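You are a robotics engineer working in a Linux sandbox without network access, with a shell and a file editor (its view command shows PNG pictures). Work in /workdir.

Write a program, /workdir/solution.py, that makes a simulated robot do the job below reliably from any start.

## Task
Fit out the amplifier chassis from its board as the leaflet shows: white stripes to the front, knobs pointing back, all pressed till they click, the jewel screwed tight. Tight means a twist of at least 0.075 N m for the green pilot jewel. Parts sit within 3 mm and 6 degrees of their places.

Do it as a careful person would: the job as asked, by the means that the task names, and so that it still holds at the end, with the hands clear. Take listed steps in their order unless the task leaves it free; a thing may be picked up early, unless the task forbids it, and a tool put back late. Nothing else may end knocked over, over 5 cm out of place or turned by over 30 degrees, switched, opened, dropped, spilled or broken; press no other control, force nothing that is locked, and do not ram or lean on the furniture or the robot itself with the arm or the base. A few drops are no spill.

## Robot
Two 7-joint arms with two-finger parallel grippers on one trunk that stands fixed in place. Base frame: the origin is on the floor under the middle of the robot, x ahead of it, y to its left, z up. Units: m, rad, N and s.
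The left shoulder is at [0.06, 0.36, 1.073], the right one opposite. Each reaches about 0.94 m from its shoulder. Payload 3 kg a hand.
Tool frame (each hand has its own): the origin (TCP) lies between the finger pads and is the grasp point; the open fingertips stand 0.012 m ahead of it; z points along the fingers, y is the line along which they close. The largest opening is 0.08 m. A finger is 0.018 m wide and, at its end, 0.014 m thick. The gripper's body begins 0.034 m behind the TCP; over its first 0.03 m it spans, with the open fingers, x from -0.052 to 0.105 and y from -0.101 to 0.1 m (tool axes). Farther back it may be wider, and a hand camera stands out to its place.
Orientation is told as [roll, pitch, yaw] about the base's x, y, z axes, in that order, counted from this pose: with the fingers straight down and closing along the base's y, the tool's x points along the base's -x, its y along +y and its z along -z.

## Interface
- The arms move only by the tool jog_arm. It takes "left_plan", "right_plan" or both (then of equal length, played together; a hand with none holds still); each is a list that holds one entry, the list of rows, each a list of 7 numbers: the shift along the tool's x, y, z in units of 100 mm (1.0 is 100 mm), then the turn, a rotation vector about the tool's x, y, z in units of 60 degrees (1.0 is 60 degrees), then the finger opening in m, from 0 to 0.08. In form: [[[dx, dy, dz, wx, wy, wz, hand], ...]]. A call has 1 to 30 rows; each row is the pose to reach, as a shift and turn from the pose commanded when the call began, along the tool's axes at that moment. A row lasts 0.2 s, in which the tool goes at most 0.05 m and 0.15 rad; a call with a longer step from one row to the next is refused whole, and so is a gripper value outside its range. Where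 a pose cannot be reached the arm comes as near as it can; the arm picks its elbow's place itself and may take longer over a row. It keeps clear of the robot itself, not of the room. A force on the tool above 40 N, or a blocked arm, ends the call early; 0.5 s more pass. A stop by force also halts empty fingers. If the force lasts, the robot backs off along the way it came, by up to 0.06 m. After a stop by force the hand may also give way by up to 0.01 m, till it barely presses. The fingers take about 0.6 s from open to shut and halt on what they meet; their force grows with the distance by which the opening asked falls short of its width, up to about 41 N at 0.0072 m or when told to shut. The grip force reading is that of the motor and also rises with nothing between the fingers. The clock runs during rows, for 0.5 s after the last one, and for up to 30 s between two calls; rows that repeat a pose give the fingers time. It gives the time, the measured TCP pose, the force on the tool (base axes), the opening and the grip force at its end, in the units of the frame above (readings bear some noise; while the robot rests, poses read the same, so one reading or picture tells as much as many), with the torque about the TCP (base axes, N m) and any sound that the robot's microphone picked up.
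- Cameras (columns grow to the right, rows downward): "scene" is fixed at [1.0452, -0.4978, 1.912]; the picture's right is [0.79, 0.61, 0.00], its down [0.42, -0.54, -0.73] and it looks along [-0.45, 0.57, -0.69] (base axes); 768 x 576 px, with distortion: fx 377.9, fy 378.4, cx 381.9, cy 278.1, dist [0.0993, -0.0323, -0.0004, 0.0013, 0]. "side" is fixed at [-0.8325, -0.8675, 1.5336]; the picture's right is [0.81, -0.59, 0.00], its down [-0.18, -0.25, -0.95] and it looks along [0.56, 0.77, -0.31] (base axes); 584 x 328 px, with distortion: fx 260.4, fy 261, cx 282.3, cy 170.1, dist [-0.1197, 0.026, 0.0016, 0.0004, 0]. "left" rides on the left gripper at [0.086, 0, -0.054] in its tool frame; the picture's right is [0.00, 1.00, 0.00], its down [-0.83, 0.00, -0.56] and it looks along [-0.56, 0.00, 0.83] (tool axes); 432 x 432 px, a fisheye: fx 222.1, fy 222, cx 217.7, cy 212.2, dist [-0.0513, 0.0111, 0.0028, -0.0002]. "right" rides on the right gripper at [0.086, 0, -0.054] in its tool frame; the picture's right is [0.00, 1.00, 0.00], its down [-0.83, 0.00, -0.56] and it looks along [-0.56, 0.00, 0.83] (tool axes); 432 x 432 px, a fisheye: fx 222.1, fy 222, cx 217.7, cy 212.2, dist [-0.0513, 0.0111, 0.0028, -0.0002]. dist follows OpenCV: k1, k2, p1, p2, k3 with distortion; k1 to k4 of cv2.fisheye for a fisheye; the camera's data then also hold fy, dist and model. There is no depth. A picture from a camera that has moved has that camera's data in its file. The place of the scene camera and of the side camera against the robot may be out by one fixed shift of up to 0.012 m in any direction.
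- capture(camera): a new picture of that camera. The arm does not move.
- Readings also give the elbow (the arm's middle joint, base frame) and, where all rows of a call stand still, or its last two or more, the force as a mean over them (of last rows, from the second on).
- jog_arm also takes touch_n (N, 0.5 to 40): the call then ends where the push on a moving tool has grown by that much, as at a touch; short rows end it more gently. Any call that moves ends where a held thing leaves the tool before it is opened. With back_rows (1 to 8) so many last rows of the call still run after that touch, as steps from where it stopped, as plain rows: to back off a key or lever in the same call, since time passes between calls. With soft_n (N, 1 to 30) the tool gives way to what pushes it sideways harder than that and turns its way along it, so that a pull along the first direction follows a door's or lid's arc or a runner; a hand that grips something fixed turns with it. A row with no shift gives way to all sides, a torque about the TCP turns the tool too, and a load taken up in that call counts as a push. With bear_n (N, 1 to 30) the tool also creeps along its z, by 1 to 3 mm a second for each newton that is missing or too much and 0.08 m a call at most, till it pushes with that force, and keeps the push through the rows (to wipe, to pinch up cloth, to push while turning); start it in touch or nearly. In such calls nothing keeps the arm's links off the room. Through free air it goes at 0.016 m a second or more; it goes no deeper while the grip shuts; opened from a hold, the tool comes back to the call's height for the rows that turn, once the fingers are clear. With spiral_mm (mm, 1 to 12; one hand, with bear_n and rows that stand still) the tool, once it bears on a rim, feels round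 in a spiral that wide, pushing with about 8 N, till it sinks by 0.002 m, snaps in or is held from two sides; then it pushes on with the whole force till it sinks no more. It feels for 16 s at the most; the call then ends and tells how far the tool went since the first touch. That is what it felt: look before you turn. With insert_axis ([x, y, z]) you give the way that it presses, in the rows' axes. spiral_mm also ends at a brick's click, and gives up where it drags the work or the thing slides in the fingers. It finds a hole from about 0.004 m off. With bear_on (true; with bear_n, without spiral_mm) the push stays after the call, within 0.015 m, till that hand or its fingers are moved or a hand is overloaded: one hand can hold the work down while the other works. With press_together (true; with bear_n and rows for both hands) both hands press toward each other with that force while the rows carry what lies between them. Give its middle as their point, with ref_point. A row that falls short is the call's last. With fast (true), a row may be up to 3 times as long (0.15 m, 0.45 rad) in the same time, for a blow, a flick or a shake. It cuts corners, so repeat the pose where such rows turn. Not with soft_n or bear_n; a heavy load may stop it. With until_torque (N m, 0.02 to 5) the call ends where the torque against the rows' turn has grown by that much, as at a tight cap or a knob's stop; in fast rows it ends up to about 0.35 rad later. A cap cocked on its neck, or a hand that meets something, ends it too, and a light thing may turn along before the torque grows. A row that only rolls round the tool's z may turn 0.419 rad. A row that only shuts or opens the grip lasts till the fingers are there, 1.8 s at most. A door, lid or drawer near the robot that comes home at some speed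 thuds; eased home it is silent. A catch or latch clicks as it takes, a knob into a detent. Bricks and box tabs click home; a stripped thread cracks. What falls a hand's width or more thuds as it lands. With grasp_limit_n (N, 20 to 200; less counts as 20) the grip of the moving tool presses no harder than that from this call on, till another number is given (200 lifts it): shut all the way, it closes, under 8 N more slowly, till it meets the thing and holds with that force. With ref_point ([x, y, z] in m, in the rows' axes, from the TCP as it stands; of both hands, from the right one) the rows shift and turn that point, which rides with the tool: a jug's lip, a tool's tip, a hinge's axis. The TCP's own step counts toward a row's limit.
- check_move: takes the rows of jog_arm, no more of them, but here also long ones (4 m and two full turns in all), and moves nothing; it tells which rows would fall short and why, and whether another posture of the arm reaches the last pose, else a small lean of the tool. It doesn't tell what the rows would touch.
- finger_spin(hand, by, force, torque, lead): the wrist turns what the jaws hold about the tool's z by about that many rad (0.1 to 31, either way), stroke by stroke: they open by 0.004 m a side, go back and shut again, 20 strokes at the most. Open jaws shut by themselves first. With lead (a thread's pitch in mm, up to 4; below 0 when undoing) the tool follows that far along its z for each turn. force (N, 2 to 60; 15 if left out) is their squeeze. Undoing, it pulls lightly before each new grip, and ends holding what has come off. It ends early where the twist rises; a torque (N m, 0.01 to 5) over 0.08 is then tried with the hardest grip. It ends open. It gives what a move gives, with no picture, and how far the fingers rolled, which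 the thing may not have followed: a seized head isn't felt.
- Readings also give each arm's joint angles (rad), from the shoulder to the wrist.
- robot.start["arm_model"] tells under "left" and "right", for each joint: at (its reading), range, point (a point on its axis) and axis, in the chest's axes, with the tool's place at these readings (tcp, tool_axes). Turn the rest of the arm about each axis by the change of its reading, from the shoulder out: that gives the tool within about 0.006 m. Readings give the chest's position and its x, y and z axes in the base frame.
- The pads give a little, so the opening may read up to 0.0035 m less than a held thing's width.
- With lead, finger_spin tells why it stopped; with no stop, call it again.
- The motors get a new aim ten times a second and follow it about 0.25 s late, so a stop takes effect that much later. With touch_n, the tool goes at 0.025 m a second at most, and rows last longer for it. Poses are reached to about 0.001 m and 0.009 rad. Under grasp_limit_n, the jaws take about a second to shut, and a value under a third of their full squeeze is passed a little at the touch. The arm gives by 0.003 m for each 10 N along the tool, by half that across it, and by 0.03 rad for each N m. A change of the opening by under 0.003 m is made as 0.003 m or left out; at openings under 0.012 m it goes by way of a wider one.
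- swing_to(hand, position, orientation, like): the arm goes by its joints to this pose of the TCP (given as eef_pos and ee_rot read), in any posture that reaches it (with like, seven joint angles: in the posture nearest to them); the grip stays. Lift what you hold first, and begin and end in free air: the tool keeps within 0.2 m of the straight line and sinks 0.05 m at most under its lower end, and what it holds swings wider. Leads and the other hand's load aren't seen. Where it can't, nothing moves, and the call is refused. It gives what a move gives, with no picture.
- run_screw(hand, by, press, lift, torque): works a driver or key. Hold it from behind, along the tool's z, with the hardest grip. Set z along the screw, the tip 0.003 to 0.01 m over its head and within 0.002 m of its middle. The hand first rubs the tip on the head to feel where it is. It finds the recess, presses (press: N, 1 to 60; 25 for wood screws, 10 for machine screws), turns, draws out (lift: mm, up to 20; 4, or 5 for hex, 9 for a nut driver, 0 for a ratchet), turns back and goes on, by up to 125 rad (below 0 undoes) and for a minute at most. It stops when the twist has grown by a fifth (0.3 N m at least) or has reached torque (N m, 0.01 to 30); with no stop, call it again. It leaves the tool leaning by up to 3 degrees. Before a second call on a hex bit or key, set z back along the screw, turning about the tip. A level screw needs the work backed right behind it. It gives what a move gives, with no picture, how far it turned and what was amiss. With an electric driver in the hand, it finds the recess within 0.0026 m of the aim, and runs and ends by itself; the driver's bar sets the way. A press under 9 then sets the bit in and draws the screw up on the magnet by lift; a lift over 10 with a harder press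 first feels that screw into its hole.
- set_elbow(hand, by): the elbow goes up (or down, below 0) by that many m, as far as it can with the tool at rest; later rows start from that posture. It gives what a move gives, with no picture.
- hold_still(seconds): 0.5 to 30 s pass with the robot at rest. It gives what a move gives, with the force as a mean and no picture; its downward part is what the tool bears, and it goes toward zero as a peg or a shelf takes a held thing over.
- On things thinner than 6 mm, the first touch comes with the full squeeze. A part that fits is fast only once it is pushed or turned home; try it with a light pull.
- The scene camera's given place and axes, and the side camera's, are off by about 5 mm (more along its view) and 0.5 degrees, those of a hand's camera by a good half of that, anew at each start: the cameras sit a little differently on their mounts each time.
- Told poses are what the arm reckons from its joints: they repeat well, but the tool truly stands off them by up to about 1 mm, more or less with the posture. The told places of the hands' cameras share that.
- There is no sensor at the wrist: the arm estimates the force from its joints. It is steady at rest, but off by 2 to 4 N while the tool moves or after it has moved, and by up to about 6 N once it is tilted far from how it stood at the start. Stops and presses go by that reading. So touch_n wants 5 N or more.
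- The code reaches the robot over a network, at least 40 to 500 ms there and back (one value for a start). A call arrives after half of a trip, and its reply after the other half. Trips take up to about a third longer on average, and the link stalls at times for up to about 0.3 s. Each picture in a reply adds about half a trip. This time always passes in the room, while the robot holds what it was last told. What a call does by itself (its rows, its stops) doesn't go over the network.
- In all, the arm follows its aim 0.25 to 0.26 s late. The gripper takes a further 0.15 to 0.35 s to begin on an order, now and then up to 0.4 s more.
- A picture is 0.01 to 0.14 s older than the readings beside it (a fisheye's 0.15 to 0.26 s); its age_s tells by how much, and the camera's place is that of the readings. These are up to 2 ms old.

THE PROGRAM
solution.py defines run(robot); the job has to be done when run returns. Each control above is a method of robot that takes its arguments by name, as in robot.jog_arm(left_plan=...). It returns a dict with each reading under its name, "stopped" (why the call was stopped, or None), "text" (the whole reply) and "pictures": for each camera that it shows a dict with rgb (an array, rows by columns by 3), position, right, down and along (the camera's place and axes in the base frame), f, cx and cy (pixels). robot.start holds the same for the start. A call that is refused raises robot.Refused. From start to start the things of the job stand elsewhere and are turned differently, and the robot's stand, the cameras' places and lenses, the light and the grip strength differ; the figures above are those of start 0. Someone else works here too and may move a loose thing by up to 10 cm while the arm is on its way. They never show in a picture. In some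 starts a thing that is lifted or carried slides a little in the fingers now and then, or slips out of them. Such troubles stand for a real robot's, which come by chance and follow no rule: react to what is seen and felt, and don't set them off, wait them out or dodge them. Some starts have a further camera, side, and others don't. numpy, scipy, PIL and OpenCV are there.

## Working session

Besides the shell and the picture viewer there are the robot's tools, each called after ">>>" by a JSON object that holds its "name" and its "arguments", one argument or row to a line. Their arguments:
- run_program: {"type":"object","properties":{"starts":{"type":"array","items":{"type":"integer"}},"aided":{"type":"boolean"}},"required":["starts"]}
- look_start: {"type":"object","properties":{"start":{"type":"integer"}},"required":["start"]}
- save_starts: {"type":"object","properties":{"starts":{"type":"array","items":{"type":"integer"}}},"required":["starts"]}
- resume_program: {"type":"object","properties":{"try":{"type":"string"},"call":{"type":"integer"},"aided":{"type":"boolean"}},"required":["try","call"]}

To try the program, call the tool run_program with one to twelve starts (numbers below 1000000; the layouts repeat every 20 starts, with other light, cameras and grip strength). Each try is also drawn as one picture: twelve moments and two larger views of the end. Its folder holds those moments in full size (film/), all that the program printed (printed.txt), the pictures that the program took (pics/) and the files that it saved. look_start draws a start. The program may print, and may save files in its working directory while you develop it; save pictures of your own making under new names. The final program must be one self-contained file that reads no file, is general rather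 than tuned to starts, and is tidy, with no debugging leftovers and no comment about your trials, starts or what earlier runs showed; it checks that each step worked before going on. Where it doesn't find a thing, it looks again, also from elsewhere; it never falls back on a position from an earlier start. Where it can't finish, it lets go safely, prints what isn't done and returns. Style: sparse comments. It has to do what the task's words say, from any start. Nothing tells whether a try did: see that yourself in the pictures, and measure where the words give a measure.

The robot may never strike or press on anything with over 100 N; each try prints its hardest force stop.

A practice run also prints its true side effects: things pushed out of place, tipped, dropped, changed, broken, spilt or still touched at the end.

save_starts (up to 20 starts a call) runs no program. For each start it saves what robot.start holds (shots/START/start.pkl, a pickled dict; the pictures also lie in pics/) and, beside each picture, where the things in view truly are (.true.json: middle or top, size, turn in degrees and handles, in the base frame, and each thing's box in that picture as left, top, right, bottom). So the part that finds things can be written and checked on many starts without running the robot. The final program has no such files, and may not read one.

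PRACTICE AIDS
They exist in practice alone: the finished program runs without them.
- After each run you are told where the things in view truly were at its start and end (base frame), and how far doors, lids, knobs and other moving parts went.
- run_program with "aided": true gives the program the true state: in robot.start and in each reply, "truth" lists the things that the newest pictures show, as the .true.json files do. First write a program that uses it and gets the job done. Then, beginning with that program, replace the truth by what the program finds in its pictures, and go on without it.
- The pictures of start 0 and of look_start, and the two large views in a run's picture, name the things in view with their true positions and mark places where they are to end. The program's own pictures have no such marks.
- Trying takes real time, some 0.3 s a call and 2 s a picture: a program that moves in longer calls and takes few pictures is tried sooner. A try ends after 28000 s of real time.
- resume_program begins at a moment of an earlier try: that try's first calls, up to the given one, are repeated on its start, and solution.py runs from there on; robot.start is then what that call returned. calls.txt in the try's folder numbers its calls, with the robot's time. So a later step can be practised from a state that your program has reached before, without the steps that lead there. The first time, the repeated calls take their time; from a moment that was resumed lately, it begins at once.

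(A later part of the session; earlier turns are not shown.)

```bash
cd /workdir/dev; cat p2_arm.py p5_scene.py
```

```text
# ---------------------------------------------------------------- the arms

class Arm:
    def __init__(self, robot, side):
        self.robot, self.side = robot, side
        self.sign = 1 if side == 'left' else -1
        self.shoulder = np.array([0.06, 0.36 * self.sign, 1.073])
        self.camera = Camera()
        self.reply = robot.start
        self.opening = min(self.width, 0.08)
        self.clicked = False
        self.pose = np.zeros(6)
        self.pose = self.measured()

    @property
    def width(self):
        return self.reply[f'{self.side}_width']

    def holds(self, kind):
        return self.opening == 0 and 1.3 * kind.radius < self.width < 2.6 * kind.radius

    def measured(self):
        back, roll, yaw = Rotation.from_euler('xyz', self.reply[f'{self.side}_ee_rot']).as_euler('yxz')
        return pose_at(self.reply[f'{self.side}_eef_pos'], self.pose[3] + wrap(yaw - self.pose[3]), -back, roll)

    def reach(self, poses):
        """Metres left before the arm is stretched out; below 0 also where the wrist runs out of turn."""
        x, y, z = np.moveaxis(tool_axes(poses), -1, 0)
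        arm = poses[..., :3] - 0.207 * z - self.shoulder
        along = (arm * z).sum(-1)
        across = arm - along[..., None] * z
        rough = poses[..., 3] - np.arctan2(arm[..., 1], arm[..., 0])
        twist = self.sign * (rough + wrap(np.arctan2(-(across * y).sum(-1), -(across * x).sum(-1)) - rough))
        free = (twist > rad(-195)) & (twist < rad(105)) & (along < 0.2)
        return np.where(free, 0.7194 - np.hypot(np.linalg.norm(across, axis=-1) - 0.088, along), -1)

    def note(self, reply):
        self.reply = reply
        self.clicked |= 'snap' in str(reply.get('heard'))

    def play(self, poses, **options):
        """Runs through the poses, one a row; False if that ended early."""
        for first in range(0, len(poses), 30):
            part, axes = np.array(poses[first:first + 30]), tool_axes(self.pose)
            turns = Rotation.from_matrix(axes.T @ tool_axes(part)).as_rotvec() / rad(60)
            rows = np.c_[(part[:, :3] - self.pose[:3]) @ axes * 10, turns, np.full(len(part), self.opening)]
            self.note(self.robot.jog_arm(**{f'{self.side}_plan': [rows.tolist()]}, **options))
            stop = self.reply['stopped']
            if stop and "on the row's line" in stop:
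                way = unit(part[-1, :3] - self.pose[:3])
                self.pose = shifted(self.pose, way * ((self.measured() - self.pose)[:3] @ way))
                return False
            if stop or 'bear_n' in options or 'out of reach' in self.reply['text']:
                self.pose = part[np.linalg.norm(part[:, :3] - self.measured()[:3], axis=1).argmin()]
                self.pose = self.measured()
                return False
            self.pose = part[-1]
        return True

    def move(self, *stations, step=0.035, rest=1, **options):
        """Straight lines through the stations; one that is repeated makes a pause."""
        poses = [self.pose]
        for station in stations:
            way = station - poses[-1]
            count = int(np.ceil(max(np.linalg.norm(way[:3]) / step, np.linalg.norm(way[3:]) / 0.125, 1)))
            poses += list(np.linspace(poses[-1], station, count + 1)[1:])
        return self.play(poses[1:] + poses[-1:] * rest, **options)

    def shift(self, by, step=0.015, **options):
        return self.move(shifted(self.pose, by), step=step, **options)

    def settle(self):
        """In free air: takes out what is left between the pose asked for and the one measured."""
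        goal = self.pose
        for _ in range(2):
            miss = self.measured() - goal
            if np.linalg.norm(miss[:3]) < 0.0008 and np.linalg.norm(miss[3:]) < 0.008:
                break
            self.pose = self.measured()
            self.move(goal)

    def jaws(self, opening):
        self.opening = opening
        self.play([self.pose])

    def feel_round(self, force, width_mm):
        self.play([self.pose] * 3, bear_n=force, spiral_mm=width_mm, insert_axis=(-UP @ tool_axes(self.pose)).tolist())

    def screw(self):
        """Turns the jewel on; True once the twist has risen."""
        self.note(self.robot.finger_spin(hand=self.side, by=12, force=15, torque=0.105, lead=0.75))
        self.pose, self.opening = self.measured(), self.width
        return 'rose' in self.reply['text']

    def look(self):
        picture = self.robot.capture(camera=self.side)['pictures'][self.side]
        return View(picture, self.camera).without(placed(self.measured(), box) for box in in_the_way(self.width))


# ---------------------------------------------------------------- what stands where

CELL = 0.0015
MAP = plan_grid(0.33, 0.75, CELL)
MARGINS = (0.0015, 0.003, 0.006, 0.009, 0.012)


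def levels(points):
    """Heights of deck, board or bench under points of the chassis frame."""
    return np.select([inside(points, (0, 0), DECK), inside(points, *BOARD)], [0, BOARD_LEVEL], BENCH_LEVEL)


def cells(points):
    return np.clip(np.rint((points[..., :2] - MAP[0, 0, :2]) / CELL), 0, np.subtract(MAP.shape[:2], 1)).astype(int)


class Relief:
    """A height map of things to keep clear of."""

    def __init__(self, chassis, heights):
        self.chassis, self.grown = chassis, {0: np.float32(heights)}

    def gaps(self, points, margin):
        """How far the points are over all that lies within the margin of them."""
        if margin not in self.grown:
            disc = cv2.getStructuringElement(cv2.MORPH_ELLIPSE, (2 * round(margin / CELL) + 1,) * 2)
            self.grown[margin] = cv2.dilate(self.grown[0], disc)
        points = self.chassis.local(points)
        return points[..., 2] - self.grown[margin][tuple(np.moveaxis(cells(points), -1, 0))]

    def room(self, poses, opening):
        """The widest margin that the hand keeps at each pose."""
        tips, room = np.vstack(fingers(opening)), np.zeros(len(poses))
        left = np.arange(len(poses))
        for margin in MARGINS:
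            for shape, above in ((tips, 0.001), (PALM, margin)):
                if len(left):
                    left = left[self.gaps(placed(poses[left], shape), margin).min(-1) > above]
            room[left] = margin
        return room

    def rise(self, poses, shape):
        """How far each pose has to go up for the shape to pass freely."""
        return np.maximum(0.014 - self.gaps(placed(poses, shape), 0.006).min(-1), 0)

    def route(self, arm, goal, shape):
        """Stations to the goal: up, across and down, bowed toward the robot where that is lower or easier to reach."""
        way, best = goal - arm.pose, None
        count = int(max(np.linalg.norm(way[:3]) / 0.028, np.linalg.norm(way[3:]) / 0.12)) + 1
        shares = np.linspace(0, 1, 3 * count + 1)
        for bow in (0, 0.03, 0.06, 0.1):
            line = arm.pose + np.outer(shares, way)
            line[:, 0] -= np.minimum(bow * np.abs(np.sin(np.pi * shares)) ** 0.7, self.chassis.local(line[:, :3])[:, 0].clip(-0.08) + 0.08)
            rise = self.rise(line, shape)
            floor = (line[:, 2] + rise)[rise > 0].max(initial=line[:, 2].min())
            line[:, 2] = np.maximum(line[:, 2], floor)
            cost = floor + 0.4 * bow + 10 * max(0, 0.008 - arm.reach(line).min())
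            if best is None or cost < best[0]:
                best = cost, line[::3]
        line = best[1]
        return [line[0]] * 2 * (line[0, 2] > arm.pose[2]) + [*line[1:]] + [line[-1], goal] * (line[-1, 2] > goal[2])


class Scene:
    def __init__(self, chassis):
        self.chassis, self.leaflet = chassis, None
        self.parts = [Part(kind) for kind, _, _ in STEPS]
        self.cups = []
        self.marks = []

    def follow(self, view):
        """The board can slide on the bench, with all that is on it."""
        slid = drift(view, self.chassis, self.marks)
        if slid is not None:
            old, new = self.chassis, Frame(self.chassis.origin + [*slid[:2] / 2, 0], self.chassis.yaw + slid[2] / 3)
            for part in self.parts:
                if part.known:
                    part.seat = new.world(old.local(part.seat))
            self.chassis = new

    def relief(self, *without, clutter=True):
        heights = levels(MAP)
        for centre, half, top in TRANSFORMERS:
            heights[inside(MAP, centre, half)] = top
        if clutter:
            behind = MAP[..., 0] - BOARD[0][0] - BOARD[1][0]
            heights[behind > 0.055] = BENCH_LEVEL + 0.09
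            heights[(behind > 0.13) | ((behind > 0.055) & (np.abs(MAP[..., 1]) > BOARD[1][1] + 0.04))] = BENCH_LEVEL + 0.25
        if self.leaflet:
            depth, width, height = LEAFLET
            points = self.leaflet.local(self.chassis.world(MAP))
            panel = BENCH_LEVEL + height * np.minimum(points[..., 0] / depth + 0.52, 1)
            heights = np.where(inside(points, (0.02, 0), (depth / 2 + 0.022, width / 2)), np.maximum(heights, panel), heights)
        discs = ([(*p, OCTAL_TOP, 0.017) for p in OCTALS] + [(*p, NOVAL_TOP, 0.0125) for p in NOVALS]
                 + [(*p, 0.014, 0.004) for p in SHAFTS] + [(*PILOT, 0.010, 0.007)] + [(*cup, 0.014) for cup in self.cups])
        for part in self.parts:
            if part.known and part not in without:
                kind, lean = part.kind, np.hypot(*part.axis[:2])
                ends = np.linspace(lean * kind.radius / 2 - kind.pins, kind.height - lean * kind.radius / 2, 20)
                discs += [(*p, kind.radius) for p in self.chassis.local(part.seat + np.outer(ends, part.axis) + lean * kind.radius * UP)]
        tops = np.full(heights.shape, -1, np.float32)
        for *centre, top, radius in sorted(discs, key=lambda disc: disc[2]):
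            cv2.circle(tops, cells(np.array(centre))[::-1].tolist(), round(radius / CELL), top, -1)
        return Relief(self.chassis, np.maximum(heights, tops))

    def rests(self, part):
        """Free places where the part can stand."""
        kind = part.kind
        if kind.cup:
            spots = [cup for cup in self.cups if abs(cup[2] - BOARD_LEVEL - kind.cup) < 0.001]
        else:
            spots = ([(PILOT[0], y, 0) for y in (-0.005, 0.025, 0.055)]
                     + [(x, side * y, BOARD_LEVEL) for x in (-0.085, -0.05) for y in (0.26, 0.32) for side in (1, -1)])
        spots = self.chassis.world(np.reshape(spots, (-1, 3)))
        return spots[self.relief(part).gaps(spots, kind.radius + 0.006) > -0.003]

    def standing(self, kind, spots):
        seats = self.chassis.world(spots + np.outer(levels(spots) + kind.cup, UP))
        return seats, np.tile(UP, (len(seats), 1))

    def lying(self, kind, spots):
        """Poses on its side, resting on whatever is highest to either side of its middle."""
        angles = rad(np.arange(0, 360, 15))
        middles = np.repeat(self.chassis.world(spots) * [1, 1, 0], len(angles), 0)
        ways = np.tile(ring(UP, angles), (len(spots), 1))
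        offsets = np.linspace(-0.45, 0.45, 6) * kind.height
        relief = self.relief(*(part for part in self.parts if part.known and part.upright), clutter=False)
        ground = -relief.gaps(middles[:, None] + offsets[:, None] * ways[:, None], 0.003)
        a, b = np.array(list(product(range(3), range(3, 6)))).T
        slopes = (ground[:, b] - ground[:, a]) / (offsets[b] - offsets[a])
        heights = ground[:, a] - slopes * offsets[a]
        highest = np.arange(len(ground)), heights.argmax(1)
        axes = unit(ways + np.outer(slopes[highest], UP))
        return middles + np.outer(heights[highest] + kind.radius, UP) - axes * kind.height / 2, axes

    def masked(self, views, *but):
        bodies = [outline(p.kind, p.seat, p.axis) for p in self.parts if p.known and p not in but]
        return [view.without(bodies) for view in views]

    def read_mark(self, part, views):
        if part.kind.keyed and part.upright:
            part.readings += [read_turn(part.kind, view, part.seat, UP) for view in views]

    def check(self, views):
        """Loose parts that the views should show and do not are no longer known."""
        for part in self.parts:
            if part.known and not part.fitted:
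                pose = part.seat[None], part.axis[None]
                clear = [v for v, m in zip(views, self.masked(views, part)) if evidence(part.kind, m, *pose)[2] > 0.7
                         and np.linalg.norm(v.eye - part.seat) < 0.26 and not self.screened(v, part)]
                if clear and refine(part.kind, clear, part.seat, part.axis, 0.0015 * np.eye(3), rounds=4, count=60, colour_weight=1)[0] < GONE:
                    part.known = False

    def screened(self, view, part):
        ray = self.chassis.local(np.linspace(part.seat + 0.004 * UP, view.eye, 40))
        return (ray[:, 2] < levels(ray)).any() or any((inside(ray, c, h) & (ray[:, 2] < top)).any() for c, h, top in TRANSFORMERS)

    def search(self, views, centre, half, fallen=True):
        """Looks for the parts that are not known, within a rectangle of the chassis frame."""
        spots = plan_grid(*half, 0.004).reshape(-1, 3) + [*centre, 0]
        spots = spots[inside(spots, BOARD[0], np.add(BOARD[1], 0.05))]
        for side_on in (False, True)[:1 + fallen]:
            for kind in (CAN, POWER, RECTIFIER, SHIELD, KNOB, JEWEL, PREAMP):
                missing = [part for part in self.parts if part.kind is kind and not part.known]
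                if not missing:
                    continue
                masked = self.masked(views)
                poses = self.lying(kind, spots) if side_on else self.standing(kind, spots)
                found = []
                for seat, axis in hunt(kind, masked, *poses, len(missing) + (7 if side_on else 2)):
                    shifts, leans = (np.eye(3), 0.08 * ring(axis, rad([0, 90]))) if side_on else (np.eye(3)[:2], ())
                    found.append(refine(kind, masked, seat, axis, 0.002 * shifts, leans, kind.height / 2, colour_weight=1))
                for score, seat, axis in sorted(found, key=lambda f: -f[0]):
                    middle = seat + axis * kind.height / 2
                    taken = any(p.known and apart(p.middle, middle) < 0.9 * (kind.radius + p.kind.radius) for p in self.parts)
                    if missing and score > FOUND and not taken:
                        missing[-1].put(seat, axis)
                        self.read_mark(missing.pop(), views)


FOUND, GONE = 0.78, 0.5
```

```bash
cd /workdir/dev; cat aided_job.py; cat h.py mock.py mont.py
```

```text
import pickle
NAMES = {JEWEL: 'green pilot jewel', KNOB: 'oxblood pointer knob', POWER: 'tall power valve', RECTIFIER: 'brown-based rectifier valve',
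         CAN: 'blue filter can', PREAMP: 'small preamp valve', SHIELD: 'valve shield'}
YAWS, TILTS = rad(np.arange(-90, 91, 10)), rad(np.arange(0, 31, 5))
STD = ('time', 'left_', 'right_', 'chest', 'left joints', 'right joints', 'stops so far')
LOG = open('log.txt', 'w')
def out(*a):
    print(*a, file=LOG, flush=True)
    if '!!!!' in ' '.join(map(str, a)): print(' '.join(map(str, a))[:130])
def log(a, tag):
    r = a.reply; s = a.side
    extra = [l[:110] for l in r['text'].split('\n') if not l.startswith(STD)]
    out(f"  {tag}: t={r['time']} p={r[s+'_eef_pos']} F={r[s+'_wrist_force']} w={r[s+'_width']}", *extra)


class Job:
    def __init__(self, robot):
        self.robot = robot
        self.arms = {s: Arm(robot, s) for s in ('left', 'right')}
        self.chassis = Frame(np.array([0.765, 0.05, 0.943]), 0)
        self.leaflet = Frame(np.array([0.737, 0.646, 0.88]), rad(-1))
        self.loose, self.fitted, self.cups = [], [], []
        self.n = 0; self.k = int(robot.start['pictures']['left']['cx'] * 10)
        for t in robot.start['truth']:
            for k, n in NAMES.items():
                if t['name'] == n:
                    self.loose.append(self.part_of(k, t))

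    def part_of(self, k, t):
        return Part(k, np.array([*t['centre'][:2], t['foot_top_z'][1] - k.height]), wrap(rad(t['yaw'] + 90)))

    def true(self, arm, kind, near, tag):
        r = self.robot.capture(camera=arm.side); self.n += 1
        pickle.dump({**arm.reply, **r, 'tag': tag, 'kind': kind.name}, open(f'v{self.n:03d}.pkl', 'wb'))
        for t in r['truth']:
            if t['name'] == 'amplifier chassis':
                o = np.array(t['centre']) + yawed(rad(t['yaw'] + 90)) @ [0.0015, 0, -0.011]
                if np.linalg.norm(o - self.chassis.origin) > 0.0016: out('  CHASSIS !!!!', t['centre'], t['yaw']); self.chassis = Frame(o, rad(t['yaw'] + 90))
        ts = [t for t in r['truth'] if t['name'] == NAMES[kind]]
        if not ts: out('   unseen !!!!', tag, kind.name); return Part(kind, near)
        t = min(ts, key=lambda t: np.linalg.norm(np.array(t['centre']) - near - UP * kind.height / 2))
        p = self.part_of(kind, t)
        d = (p.seat - near) * 1000
        out(f"    true {tag} {kind.name} #{self.n}: off {d.round(1)} yaw {t['yaw']} tilt {t['tilt']}", '!!!!' if np.abs(d).max() > 2.9 or t['tilt'] > 3 else '')
        return p

    def obstacles(self, *without):
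        c = self.chassis
        found = [block(c, (0, 0), DECK, 0)] + [block(c, *t) for t in TRANSFORMERS]
        found += [post(c.at(p), 0.017, c.origin[2] + OCTAL_TOP) for p in OCTALS]
        found += [post(c.at(p), 0.0125, c.origin[2] + NOVAL_TOP) for p in NOVALS]
        found += [post(c.at(p), 0.004, c.origin[2] + 0.014) for p in SHAFTS]
        found.append(block(self.leaflet, (0, 0), (LEAFLET[0] / 2, LEAFLET[1] / 2), LEAFLET[2] / 2, LEAFLET[2] / LEAFLET[0]))
        return found + [body(p) for p in self.loose + self.fitted if p not in without]

    def room(self, arm, part, seat, turn=0.0):
        """Clearance of the hand round the part at that seat, by tilt and by yaw."""
        kind = part.kind
        tcp = seat + UP * kind.grip
        inside = [p for p in self.fitted if np.linalg.norm((p.seat - seat)[:2]) < 0.005]
        obstacles = self.obstacles(part, *inside)
        points = hand_points(2 * kind.waist + 0.014)
        table = np.full((len(TILTS), len(YAWS)), -1.0)
        for i, tilt in enumerate(TILTS):
            for j, yaw in enumerate(YAWS):
                axes = tool_axes(yaw + turn, tilt)
                if min(reach_margin(arm.side, tcp + UP * rise, axes) for rise in (0, 0.075)) > 0.008:
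                    table[i, j] = min(clearance(tcp + points @ axes.T, obstacles) , 0.03)
        return table

    def plan(self, arm, part, seat, turn, max_tilt=1.0):
        """(clearance, yaw to take, yaw to put, tilt); turn None leaves the part's turn free."""
        take = self.room(arm, part, part.seat)
        put = self.room(arm, part, seat, 0.0 if turn is None else wrap(turn - part.turn))
        ease = lambda t: np.minimum(t, 0.012) - 0.001 * np.abs(YAWS) - 0.004 * TILTS[:, None] - (TILTS[:, None] > max_tilt)
        if turn is None:
            js, ks = ease(take).argmax(1), ease(put).argmax(1)
            i = np.minimum(ease(take).max(1), ease(put).max(1)).argmax()
            return min(take[i, js[i]], put[i, ks[i]]), YAWS[js[i]], YAWS[ks[i]], TILTS[i]
        both = np.minimum(take, put)
        i, j = np.unravel_index(ease(both).argmax(), both.shape)
        return both[i, j], YAWS[j], YAWS[j] + wrap(turn - part.turn), TILTS[i]

    def travel(self, arm, target, yaw, tilt, held=None):
        p0, yaw0, tilt0 = arm.pose()
        obstacles = self.obstacles(held)
        points = hand_points(max(arm.opening, arm.read('width')))
        ts = np.linspace(0, 1, 21)
        axes = [tool_axes(yaw0 + t * (yaw - yaw0), tilt0 + t * (tilt - tilt0)) for t in ts]
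        shapes = [points @ a.T for a in axes]
        if held:
            r = held.kind.radius
            shapes = [np.vstack([c, box_shell((-r, r), (-r, r), (0, 0)) - UP * (held.kind.grip + held.kind.pins)]) for c in shapes]
        best = None
        for bow in (0, 0.04, 0.08, 0.12):
            line = p0 + ts[:, None] * (target - p0) - np.outer(np.sin(np.pi * ts) ** 0.7, [bow, 0, 0])
            z = line[:, 2].min()
            while not clears(np.vstack([c + p for c, p in zip(shapes, line)]), obstacles, 0.006, 0.012) and z < 1.3:
                z += 0.005
                line[:, 2] = np.maximum(line[:, 2], z)
            margin = min(reach_margin(arm.side, p, a) for p, a in zip(line, axes))
            cost = z + 0.4 * bow + 10 * max(0, 0.008 - margin)
            if best is None or cost < best[0]: best = cost, line, margin, bow
        _, line, margin, bow = best
        if margin < 0.003 or bow: out('  route', round(margin, 4), bow, line[0], line[-1])
        length = np.linalg.norm(np.diff(line, axis=0), axis=1).sum()
        count = int(np.ceil(max(np.linalg.norm(np.diff(line, axis=0), axis=1).max() * 20 / 0.035, np.hypot(yaw - yaw0, tilt - tilt0) / 0.13, 1)))
        stations = [(np.array([np.interp(t, ts, line[:, k]) for k in range(3)]), yaw0 + t * (yaw - yaw0), tilt0 + t * (tilt - tilt0)) for t in np.arange(count + 1) / count]
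        if line[0][2] > p0[2] + 0.001: stations.insert(0, stations[0])
        stations += [stations[-1]] + ([(target, yaw, tilt)] * 2 if line[-1][2] > target[2] + 0.001 else [])
        ok = arm.move(*stations, step=0.036)
        if ok: arm.settle()
        if not ok: out('  TRAVEL !!!!', ok, margin, line[0], line[-1]); log(arm, 'travel')

    def park(self, arm):
        s = 1 if arm.side == 'left' else -1
        self.travel(arm, np.array([0.55, 0.3 * s, 1.12]), 0, 0)

    def use(self, arm):
        other = self.arms['left' if arm.side == 'right' else 'right']
        if other.position[0] > 0.56 or abs(other.position[1]) < 0.29: self.park(other)

    def shift_part(self, arm, part, seat, turn, how, max_tilt=1.0):
        kind = part.kind
        self.use(arm)
        for _ in range(3):
            room, yaw, yaw2, tilt = self.plan(arm, part, seat, turn, max_tilt)
            out(kind.name, arm.side, part.seat, '->', seat, 'room', round(room * 1000, 1), np.degrees([yaw, yaw2, tilt]).round())
            arm.opening = 2 * kind.waist + 0.014
            self.travel(arm, part.seat + UP * (kind.height + 0.035), yaw, tilt)
            now = self.true(arm, kind, part.seat, 'hover')
            moved = np.linalg.norm(now.seat - part.seat) > 0.004
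            part.seat, part.turn = now.seat, now.turn
            if not moved: break
        tcp = part.seat + UP * kind.grip
        if not arm.move((tcp, yaw, tilt), step=0.012): log(arm, 'DESCENT')
        arm.jaws(0.0); log(arm, 'grip')
        if kind.cup: self.cups.append((kind, part.seat.copy()))
        arm.shift(UP * (kind.pins + 0.012), step=0.006); log(arm, 'lift')
        lost = lambda: arm.read('width') < kind.waist
        self.true(arm, kind, arm.measured()[0] - UP * kind.grip, 'lifted')
        self.k += 1
        off = np.zeros(3)
        if how == 'press' or how == 'screw':
            off = 0.0007 * (self.k % 4) * yawed(self.k * 2.1)[:, 0]; out('  OFFSET', (off * 1000).round(1), round(np.linalg.norm(off) * 1000, 1))
        above = seat + off + UP * (kind.grip + kind.travel + 0.006 + (0.045 if kind is SHIELD else 0))
        if not lost(): self.travel(arm, above, yaw2, tilt, part)
        self.true(arm, kind, arm.measured()[0] - UP * kind.grip, 'over')
        arm.sounds = ''
        goal = seat + off + UP * kind.grip
        if kind is SHIELD and not lost(): arm.move((goal + UP * 0.014, yaw2, tilt), step=0.005, rest=0, touch_n=6)
        if not lost(): arm.move((goal - UP * 0.003, yaw2, tilt), step=0.004, rest=0, touch_n=6); log(arm, f'touch {(arm.measured()[0][2]-goal[2])*1000:.1f}')
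        if lost():
            arm.note(self.robot.hold_still(seconds=2)); log(arm, 'LOST !!!!')
            self.true(arm, kind, arm.measured()[0] - UP * kind.grip, 'lost')
            r = self.robot.capture(camera='scene'); pickle.dump(r, open(f'lost{self.n}.pkl', 'wb'))
            out('  lies !!!!', [(t['centre'], t.get('yaw'), t.get('tilt')) for t in r['truth'] if t['name'] == NAMES[kind]])
            arm.opening = 0.04
            arm.shift(UP * 0.02); part.seat = np.array([0, 0, 0.])
            return False
        rel = lambda: ((arm.measured()[0] - goal + off) * 1000).round(1)
        if how == 'press':
            if arm.measured()[0][2] - goal[2] > kind.travel - 0.0025:
                arm.shift(-UP * 0.02, step=0.0015, touch_n=14); log(arm, f'straight {rel()}')
            if 'snap' not in arm.sounds and arm.measured()[0][2] - goal[2] > kind.travel - 0.0025:
                arm.bear(30, spiral_mm=4); log(arm, f'spiral {rel()}')
            if 'snap' not in arm.sounds:
                arm.shift(-UP * 0.03, step=0.0015, touch_n=30); log(arm, f'press {rel()}')
            if 'snap' not in arm.sounds:
                arm.shift(-UP * 0.02, step=0.002, touch_n=38); log(arm, f'HARD {rel()}')
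            if 'snap' not in arm.sounds: out('  NOSNAP !!!!', kind.name)
        elif how == 'screw' or (how == 'cup' and arm.measured()[0][2] - goal[2] > 0.003):
            arm.bear(8, spiral_mm=3); log(arm, f'bear {(arm.measured()[0]-goal).round(4)}')
        if how == 'screw':
            for _ in range(5):
                arm.note(self.robot.finger_spin(hand=arm.side, by=12, force=15, torque=0.105, lead=0.75)); arm.resync(); log(arm, 'spin')
                if 'rose' in arm.reply['text']: break
        arm.jaws(2 * kind.waist + 0.014); log(arm, 'open')
        arm.shift(UP * (kind.height - kind.grip + 0.03)); arm.settle()
        now = self.true(arm, kind, seat, 'done')
        if np.linalg.norm(now.seat - seat) < 0.02: part.seat, part.turn = now.seat, now.turn
        else: part.seat = seat
        return True

    def run(self):
        left, right = self.arms['left'], self.arms['right']
        right.move((np.array([0.55, -0.3, 1.18]), 0, 0))
        for arm, views in ((left, [(0.62, 0.25, 1.18, 0, 0), (0.77, 0.31, 1.06, 0, 0), (0.76, 0.30, 1.06, 50, 0), (0.76, 0.16, 1.06, 60, 0), (0.76, 0.13, 1.06, 0, 0), (0.78, 0.10, 1.06, -60, 10)]),
                           (right, [(0.62, -0.2, 1.18, 0, 0), (0.76, -0.05, 1.05, 60, 10), (0.76, -0.04, 1.05, 0, 5), (0.74, -0.08, 1.05, -60, 0), (0.79, -0.227, 1.03, 0, 0), (0.78, -0.227, 1.03, 45, 0)])):
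            self.use(arm)
            for k, (x, y, z, yaw, tilt) in enumerate(views):
                arm.move((np.array([x, y, z]), rad(yaw), rad(tilt)), rest=2, step=0.045)
                r = self.robot.capture(camera=arm.side)
                pickle.dump({**arm.reply, **r}, open(f's_{arm.side}{k}.pkl', 'wb'))
        for kind, xy, h in STEPS:
            seat = self.chassis.at(xy, h)
            part = min((p for p in self.loose if p.kind is kind), key=lambda p: abs(p.seat[1] - 0.05))
            arm = left if part.seat[1] > 0 else right
            turn = 0.0 if kind.keyed else None
            if kind is JEWEL:
                self.shift_part(right, part, self.chassis.at((-0.065, 0.005)), None, 'set') and self.shift_part(left, part, seat, None, 'screw', 0.0)
            else:
                ok = True
                if kind is POWER and part.seat[1] > 0.33:
                    ok = self.shift_part(left, part, self.cups[0][1], rad(-25), 'cup')
                ok and self.shift_part(arm, part, seat, turn, 'press')
            self.loose.remove(part); self.fitted.append(part)
        self.park(right)


def run(robot):
    Job(robot).run()
import pickle,glob,os,sys,time
src=''.join(open(f'/workdir/dev/{n}.py').read() for n in ('p1_model','p2_arm','p3_camera','p4_parts') if os.path.exists(f'/workdir/dev/{n}.py'))
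import types; _m=types.ModuleType('sol'); sys.modules['sol']=_m; exec(compile(src,'sol','exec'),_m.__dict__); globals().update({k:v for k,v in _m.__dict__.items() if not k.startswith('__')})
from PIL import Image
np.set_printoptions(precision=2,suppress=True,linewidth=160)
RUNS=[d for d in sorted(glob.glob('/workdir/runs/01[23]_start*')) if os.path.exists(d+'/s_right5.pkl')]
def hidden(p,R,w):
    f=[b+[0,w/2,0] for b in (box_shell((-0.010,0.010),(-0.001,0.016),(0.013,-0.008),1),box_shell((-0.0115,0.0115),(0.003,0.029),(-0.008,-0.036),1))]
    body=[box_shell((-0.021,0.023),(y,y+0.026),(-0.033,-0.05),1) for y in np.arange(-0.104,0.1,0.026)]+[box_shell((0.02,0.03),(y,y+0.026),(-0.036,-0.13),0.02) for y in np.arange(-0.104,0.1,0.026)]
    return [p+b@R.T for b in f+[b*[1,-1,1] for b in f]+body]
def mk(r,side,mount):
    p=np.array(r[side+'_eef_pos']); R=Rotation.from_euler('xyz',r[side+'_ee_rot']).as_matrix()@FINGERS_DOWN
    v=View(r['pictures'][side],mount,hidden(p,R,r[side+'_width'])); v.p,v.R,v.r,v.side=p,R,r,side
    return v
def ld(f,mounts):
    r=pickle.load(open(f,'rb')); side=list(r['pictures'])[0]
    return mk(r,side,mounts[side])
def zero(): return {'left':Camera(),'right':Camera()}
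def calib(d):
    o,y,m=pickle.load(open(d+'/calib.pk','rb')); cams={s:Camera(m[s]) for s in m}; ch=Frame(o,y)
    sv=[ld(f'{d}/s_{s}{k}.pkl',cams) for s in m for k in range(6)]
    balance([v for v in sv if v.p[2]<1.1],ch)
    return ch,cams,sv
def tile(ims,cols,out='/tmp/m.png'):
    ims=[np.clip(i,0,255).astype(np.uint8) for i in ims]; ims=[np.dstack([i]*3) if i.ndim==2 else i for i in ims]
    h=max(i.shape[0] for i in ims); w=max(i.shape[1] for i in ims); M=np.zeros((h*((len(ims)+cols-1)//cols),w*cols,3),np.uint8)
    for k,i in enumerate(ims): M[(k//cols)*h:(k//cols)*h+i.shape[0],(k%cols)*w:(k%cols)*w+i.shape[1]]=i
    Image.fromarray(M).save(out)
NAMES = {JEWEL: 'green pilot jewel', KNOB: 'oxblood pointer knob', POWER: 'tall power valve', RECTIFIER: 'brown-based rectifier valve', CAN: 'blue filter can', PREAMP: 'small preamp valve', SHIELD: 'valve shield'}
KINDS={n:k for k,n in NAMES.items()}
def true_parts(r):
    return [(KINDS[t['name']],np.array([*t['centre'][:2],t['foot_top_z'][1]-KINDS[t['name']].height]),wrap(rad(t['yaw']+90)),t['tilt']) for t in r['truth'] if t['name'] in KINDS]
def overlay(k,v,seat,axis,size=110,zoom=3):
    fl,ri,_=skin(k); to=v.eye-seat; up=to@axis; fr=unit(to-up*axis); out=to@fr; sd=np.cross(axis,fr)
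    P=[]
    for r,h,sg,n0,n1,_ in fl.T:
        c=(r-n1*(up-h)/n0)/out
        if abs(c)<1: P.append(seat+h*axis+r*(c*fr+sg*np.sqrt(1-c*c)*sd))
    for r,h,a,b0,b1,n0,n1 in ri.T:
        if max(b0*(out*np.cos(a)-r)+b1*(up-h),n0*(out*np.cos(a)-r)+n1*(up-h))>0: P.append(seat+h*axis+r*(np.cos(a)*fr+np.sin(a)*sd))
    uv=v.project(np.array(P)); c=uv.mean(0); size=max(size,1.15*np.ptp(uv,axis=0).max()); z=330/size
    M=np.array([[-z,0,165+z*c[0]],[0,-z,165+z*c[1]]]); im=cv2.warpAffine(np.clip(v.rgb*1.3,0,255).astype(np.uint8),M,(330,330),flags=cv2.INTER_CUBIC)
    for p in uv: cv2.circle(im,tuple((M@[*p,1]).round().astype(int)),1,(255,0,0),-1)
    return im
"""kinematic stand-in, to catch plain errors before a real run"""
import pickle,numpy as np,sys,importlib.util,os
from scipy.spatial.transform import Rotation as R
D=np.diag([-1.,1,-1])
class Robot:
    class Refused(Exception): pass
    def __init__(s):
        s.start=pickle.load(open('/workdir/shots/0/start.pkl','rb'))
        import json,glob
        t=json.load(open(glob.glob('/workdir/shots/0/**/*scene*.true.json',recursive=True)[0])); s.truth=t if isinstance(t,list) else t['things']
        s.start['truth']=s.truth; s.r=dict(s.start); s.rows=0
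    def jog_arm(s,**k):
        r=dict(s.r); r.update(stopped=None,text='',heard='snap' if k.get('touch_n',0)>20 else None)
        for side in('left','right'):
            if side+'_plan' in k:
                rows=np.array(k[side+'_plan'][0]); assert 1<=len(rows)<=30; s.rows+=len(rows)
                prev=np.zeros(7)
                for row in rows:
                    assert np.linalg.norm(row[:3]-prev[:3])<=0.5,row
                    assert (R.from_rotvec(prev[3:6]*np.pi/3).inv()*R.from_rotvec(row[3:6]*np.pi/3)).magnitude()<=0.15; prev=row
                A=R.from_euler('xyz',r[side+'_ee_rot']).as_matrix()@D
                r[side+'_eef_pos']=list(np.array(r[side+'_eef_pos'])+A@row[:3]/10)
                r[side+'_ee_rot']=list(R.from_matrix(A@R.from_rotvec(row[3:6]*np.pi/3).as_matrix()@D).as_euler('xyz')); r[side+'_width']=max(row[6],0.025)
        s.r=r; return r
    def capture(s,camera): return dict(truth=s.truth,pictures={})
    def finger_spin(s,**k): return {**s.r,'text':'rose'}
    def hold_still(s,**k): return s.r
if __name__=='__main__':
    os.makedirs('/tmp/mock',exist_ok=True); os.chdir('/tmp/mock'); sys.path.insert(0,'/workdir')
    import solution; r=Robot(); solution.run(r); print(r.rows)
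import sys,pickle,numpy as np
from PIL import Image
def load(f):
    if f.endswith('.pkl'):
        r=pickle.load(open(f,'rb')); return Image.fromarray(list(r['pictures'].values())[0]['rgb'])
    return Image.open(f).convert('RGB')
def mont(ims,cols,out='/tmp/m.png'):
    w=max(i.size[0] for i in ims);h=max(i.size[1] for i in ims)
    rows=(len(ims)+cols-1)//cols
    M=Image.new('RGB',(w*cols,h*rows))
    for k,i in enumerate(ims): M.paste(i,((k%cols)*w,(k//cols)*h))
    M.save(out)
if __name__=='__main__':
    # scale cols rot crop files
    sc=float(sys.argv[1]);cols=int(sys.argv[2]);rot=int(sys.argv[3]);crop=eval(sys.argv[4])
    ims=[]
    for f in sys.argv[5:]:
        i=load(f)
        if crop: i=i.crop(crop)
        i=i.resize((int(i.size[0]*sc),int(i.size[1]*sc)),Image.BICUBIC)
        if rot: i=i.rotate(rot)
        ims.append(i)
    mont(ims,cols)
```

```bash
cd /workdir; ls runs runs/013_start11 | head -120; head -c 5000 runs/013_start11/log.txt; cat /tmp/a3.py
```

```text
runs:
002_start0
003_start0
004_start0
005_start0
006_start0
007_start0
008_start0
009_start0
010_start0
011_start0
012_start1
012_start2
012_start3
012_start4
013_start10
013_start11
013_start12
013_start13
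013_start14
013_start15
013_start16
013_start5
013_start6
013_start7
013_start8
013_start9

runs/013_start11:
calib.pk
calls.txt
film
film.png
log.txt
pics
printed.txt
s_left0.pkl
s_left1.pkl
s_left2.pkl
s_left3.pkl
s_left4.pkl
s_left5.pkl
s_right0.pkl
s_right1.pkl
s_right2.pkl
s_right3.pkl
s_right4.pkl
s_right5.pkl
solution.py
v001.pkl
v002.pkl
v003.pkl
v004.pkl
v005.pkl
v006.pkl
v007.pkl
v008.pkl
v009.pkl
v010.pkl
v011.pkl
v012.pkl
v013.pkl
v014.pkl
v015.pkl
v016.pkl
v017.pkl
v018.pkl
v019.pkl
v020.pkl
v021.pkl
v022.pkl
v023.pkl
v024.pkl
v025.pkl
v026.pkl
v027.pkl
v028.pkl
v029.pkl
v030.pkl
v031.pkl
v032.pkl
v033.pkl
v034.pkl
v035.pkl
v036.pkl
v037.pkl
v038.pkl
v039.pkl
v040.pkl
v041.pkl
v042.pkl
v043.pkl
v044.pkl
v045.pkl
v046.pkl
v047.pkl
v048.pkl
v049.pkl
v050.pkl
v051.pkl
v052.pkl
v053.pkl
v054.pkl
v055.pkl
v056.pkl
v057.pkl
v058.pkl
v059.pkl
v060.pkl
v061.pkl
jewel right [ 0.68  -0.225  0.895] -> [0.7   0.055 0.943] room 2.3 [20.  0.  5.]
  route 0.0547 0.04 [ 0.78  -0.227  1.03 ] [ 0.68  -0.225  0.947]
    true hover jewel #1: off [0. 0. 0.] yaw -90.0 tilt 0 
  grip: t=43.4 p=[0.6801, -0.2247, 0.9098] F=[1.4, -1.3, 0.4] w=0.0197
  lift: t=44.7 p=[0.68, -0.2247, 0.922] F=[0.4, -1.0, -0.5] w=0.0197
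    true lifted jewel #2: off [ 0.  -0.3  0. ] yaw -90.0 tilt 0 
    true over jewel #3: off [ 0.  -1.1  0.6] yaw -110.0 tilt 0 
  touch -0.2: t=51.7 p=[0.7, 0.055, 0.9578] F=[0.4, -0.9, 2.4] w=0.0197 stopped in row 4 (right hand): the force on the tool changed by as much as was asked; the commanded pose now l
  open: t=52.9 p=[0.6999, 0.0551, 0.9578] F=[0.3, -0.9, 2.1] w=0.0345
    true done jewel #4: off [ 0. -1.  0.] yaw -110.0 tilt 0 
jewel left [0.7   0.054 0.943] -> [0.697 0.16  0.948] room 3.0 [0. 0. 0.]
    true hover jewel #5: off [0. 0. 0.] yaw -110.0 tilt 0 
  grip: t=68.4 p=[0.7002, 0.0545, 0.9574] F=[0.0, -0.1, 0.3] w=0.0194
  lift: t=69.6 p=[0.7003, 0.0543, 0.9694] F=[-0.2, 1.1, -1.6] w=0.0194
    true lifted jewel #6: off [-0.3 -0.3  0.6] yaw -110.0 tilt 0 
  OFFSET [-0.4  2.1  0. ] 2.1
    true over jewel #7: off [0.1 0.1 1.2] yaw -110.0 tilt 1 
  touch 4.2: t=74.5 p=[0.6969, 0.1622, 0.9672] F=[-0.3, 0.4, 1.6] w=0.0194 stopped in row 4 (left hand): the force on the tool changed by as much as was asked; the commanded pose now li
  bear [ 0.0002 -0.0021  0.    ]: t=81.8 p=[0.6968, 0.16, 0.963] F=[2.4, -1.0, 0.0] w=0.0194 the left tool went since the first touch: [0.0001, -0.0022, -0.004] stopped in row 3 (left hand): it sank and bears again, or is held from two sides; the commanded pose is now th
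  spin: t=153.0 p=[0.6988, 0.1602, 0.9707] F=[-0.5, 1.3, 2.5] w=0.08 stopped: the force on the tool changed by as much as was asked; the commanded pose is now the measured one fingers rolled: 3.735 strokes: 5
  spin: t=158.5 p=[0.6985, 0.1596, 0.9778] F=[-1.6, 1.5, 4.1] w=0.0 fingers rolled: 0.0 strokes: 0 stopped: the grip shut on nothing
  spin: t=160.6 p=[0.6984, 0.1596, 0.9778] F=[0.6, 0.7, 0.1] w=0.0 fingers rolled: 0.0 strokes: 0 stopped: the jaws are shut, and hold nothing
  spin: t=162.7 p=[0.6985, 0.1596, 0.9778] F=[0.7, 0.7, 0.0] w=0.0 fingers rolled: 0.0 strokes: 0 stopped: the jaws are shut, and hold nothing
  spin: t=164.9 p=[0.6985, 0.1596, 0.9778] F=[0.7, 0.7, 0.0] w=0.0 fingers rolled: 0.0 strokes: 0 stopped: the jaws are shut, and hold nothing
  open: t=166.1 p=[0.6985, 0.1596, 0.9778] F=[0.8, 0.6, -0.1] w=0.0351
    true done jewel #8: off [ 1. -1.  1.] yaw 41.0 tilt 0 
knob left [0.68  0.29  0.895] -> [0.697 0.    0.945] room 5.1 [-20. -60.  10.]
  route 0.1206 0.04 [0.6985 0.1596 1.0098] [0.68  0.29  0.948]
    true hover knob #9: off [1. 0. 0.] yaw -50.0 tilt 0 
  grip: t=174.9 p=[0.6797, 0.2905, 0.9117] F=[-0.3, 0.3, 1.5] w=0.0209
  lift: t=176.2 p=[0.68, 0.2903, 0.9239] F=[-0.1, -0.1, -1.3] w=0.0209
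    true lifted knob #10: off [ 2.  -1.3 -0.4] yaw -50.0 tilt 0 
  OFFSET [-0. -0.  0.] 0.0
    true over knob #11: off [ 0.9 -2.3 -0.2] yaw -90.0 tilt 5 !!!!
  touch 13.4: t=183.1 p=[0.6971, -0.0004, 0.9749] F=[-1.1, 0.3, 2.2] w=0.0206 stopped in row 4 (left hand): the force on the tool changed by as much as was asked; the commanded pose now li
  straight [-0.  -0.3 13.3]: t=185.2 p=[0.697, -0.0003, 0.9748] F=[-0.3, 0.3, 2.1] w=0.0206 stopped in row 8 (left hand): the force on the tool changed by as much as was asked; the commanded pose now li
  spiral [0.1 1.6 1.3]: t=191.7 p=[0.6971, 0.0016, 0.9628] F=[-4.4, 2.7, 2.2] w=0.0206 the left tool went since the first touch: [0.0001, 0.0021, -0.0124] heard: snap stopped in row 3 (left hand): it sank and bears again, or is held from two sides; the commanded pose is now th
  open: t=192.9 p=[0.6972, 0.0019, 0.9623] F=[-0.7, 0.6, 0.7] w=0.0357
    true done knob #12: off [ 1. -1.  0.] yaw -90.0 tilt 0 
knob left [0.68  0.365 0.895] -> [ 0.697 -0.06   0.945] room 5.1 [20. 45. 10.]
  route 0.0958 0.04 [0.6971 0.0016 0.9943] [0.68  0.365 0.948]
    true hover knob #13: off [ 21. -50.   0.] yaw -116.0 tilt 0 !!!!
knob left [0.701 0.315 0.895] -> [ 0.697 -0.06   0.945] room 3.9 [-20.   6.  20.]
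  route 0.2158 0.04 [0.68  0.365 0.948] [0.701 0.315 0.948]
    true hover knob #14: off [0. 0. 0.] yaw -116.0 tilt 0 
  grip: t=207.9 p=[0.7006, 0.3147, 0.9119] F=[-1.2, 0.7, 2.0] w=0.0209
  lift: t=209.2 p=[0.7006, 0.3147, 0.9239] F=[0.3, 0.0, -1.7] w=0.0209
    true lifted knob #15: off [-0.6 -0.7 -0.4] yaw -116.0 tilt 0 
  OFFSET [ 0.7 -0.2  0. ] 0.7
    true over knob #16: off [-0.1  0.1 -0. ] yaw -90.0 tilt 0 
  touch 1.7: t=217.3 p=[0.6979, -0.0602, 0.9632] F=[0.5, 0.3, 2.5] w=0.0209 stopped in row 6 (left hand): the force on the tool changed by as much as was asked; the commanded pose now li
  press [ 1.2 -0.1  0.2]: t=221.1 p=[0.6982, -0.0601, 0.9617] F=[0.7, 0.6, 4.2] w=0.0209 heard: snap stopped in row 16 (left hand): the force on the tool changed by as much as was asked; the commanded pose now l
  open: timport sys; sys.path.insert(0,'/workdir/dev')
from h import *
from collections import Counter
N=Counter(k for k,_,_ in STEPS)
for d in RUNS:
    ch,cams,sv=calib(d); tp=true_parts(sv[0].r); tp+= [t for t in true_parts(sv[6].r) if all(np.linalg.norm(t[1]-u[1])>0.01 for u in tp)]
    g=plan_grid(0.115,0.36,0.004).reshape(-1,3)+[-0.01,0,-DECK_HEIGHT]
    t0=time.time(); line=d[-8:]; res=[]
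    for k in N:
        for sign,vs in ((1,[sv[0],sv[1],sv[2]]),(-1,[sv[6],sv[10],sv[11]])):
            gg=g[g[:,1]*sign>0.19]; seats=ch.world(gg)+UP*k.cup
            for s,a in hunt(k,vs,seats,np.tile(UP,(len(seats),1)),N[k]+2,0.022):
                sc,s,a=refine(k,vs,s,a,np.eye(3)[:2]*0.002,rounds=4,count=60,colour_weight=1.0)
                res.append((sc,k,s))
    res.sort(key=lambda r:-r[0]); took=[]
    for sc,k,s in res:
        if all(np.linalg.norm((s-q)[:2])>k.radius+kk.radius for _,kk,q in took): took.append((sc,k,s))
    for k in N:
        mine=[(sc,min(np.linalg.norm((s-t[1])[:2]) for t in tp if t[0] is k)) for sc,kk,s in took if kk is k]
        other=max([sc for sc,kk,s in res if kk is k and min(np.linalg.norm((s-t[1])[:2]) for t in tp if t[0] is k)>0.03]+[0])
        if len(mine)<N[k]: print(k.name,[(round(sc,2),kk.name,s) for sc,kk,s in took[:16]],[(round(sc,2),s) for sc,kk,s in res if kk is k]); raise SystemExit
        line+=f" | {k.name[:3]} {mine[N[k]-1][0]:.2f} e{max(m[1] for m in mine[:N[k]])*1000:.1f} vs {mine[N[k]][0] if len(mine)>N[k] else 0:.2f}/{other:.2f}"
    print(line,round(time.time()-t0,1))
```

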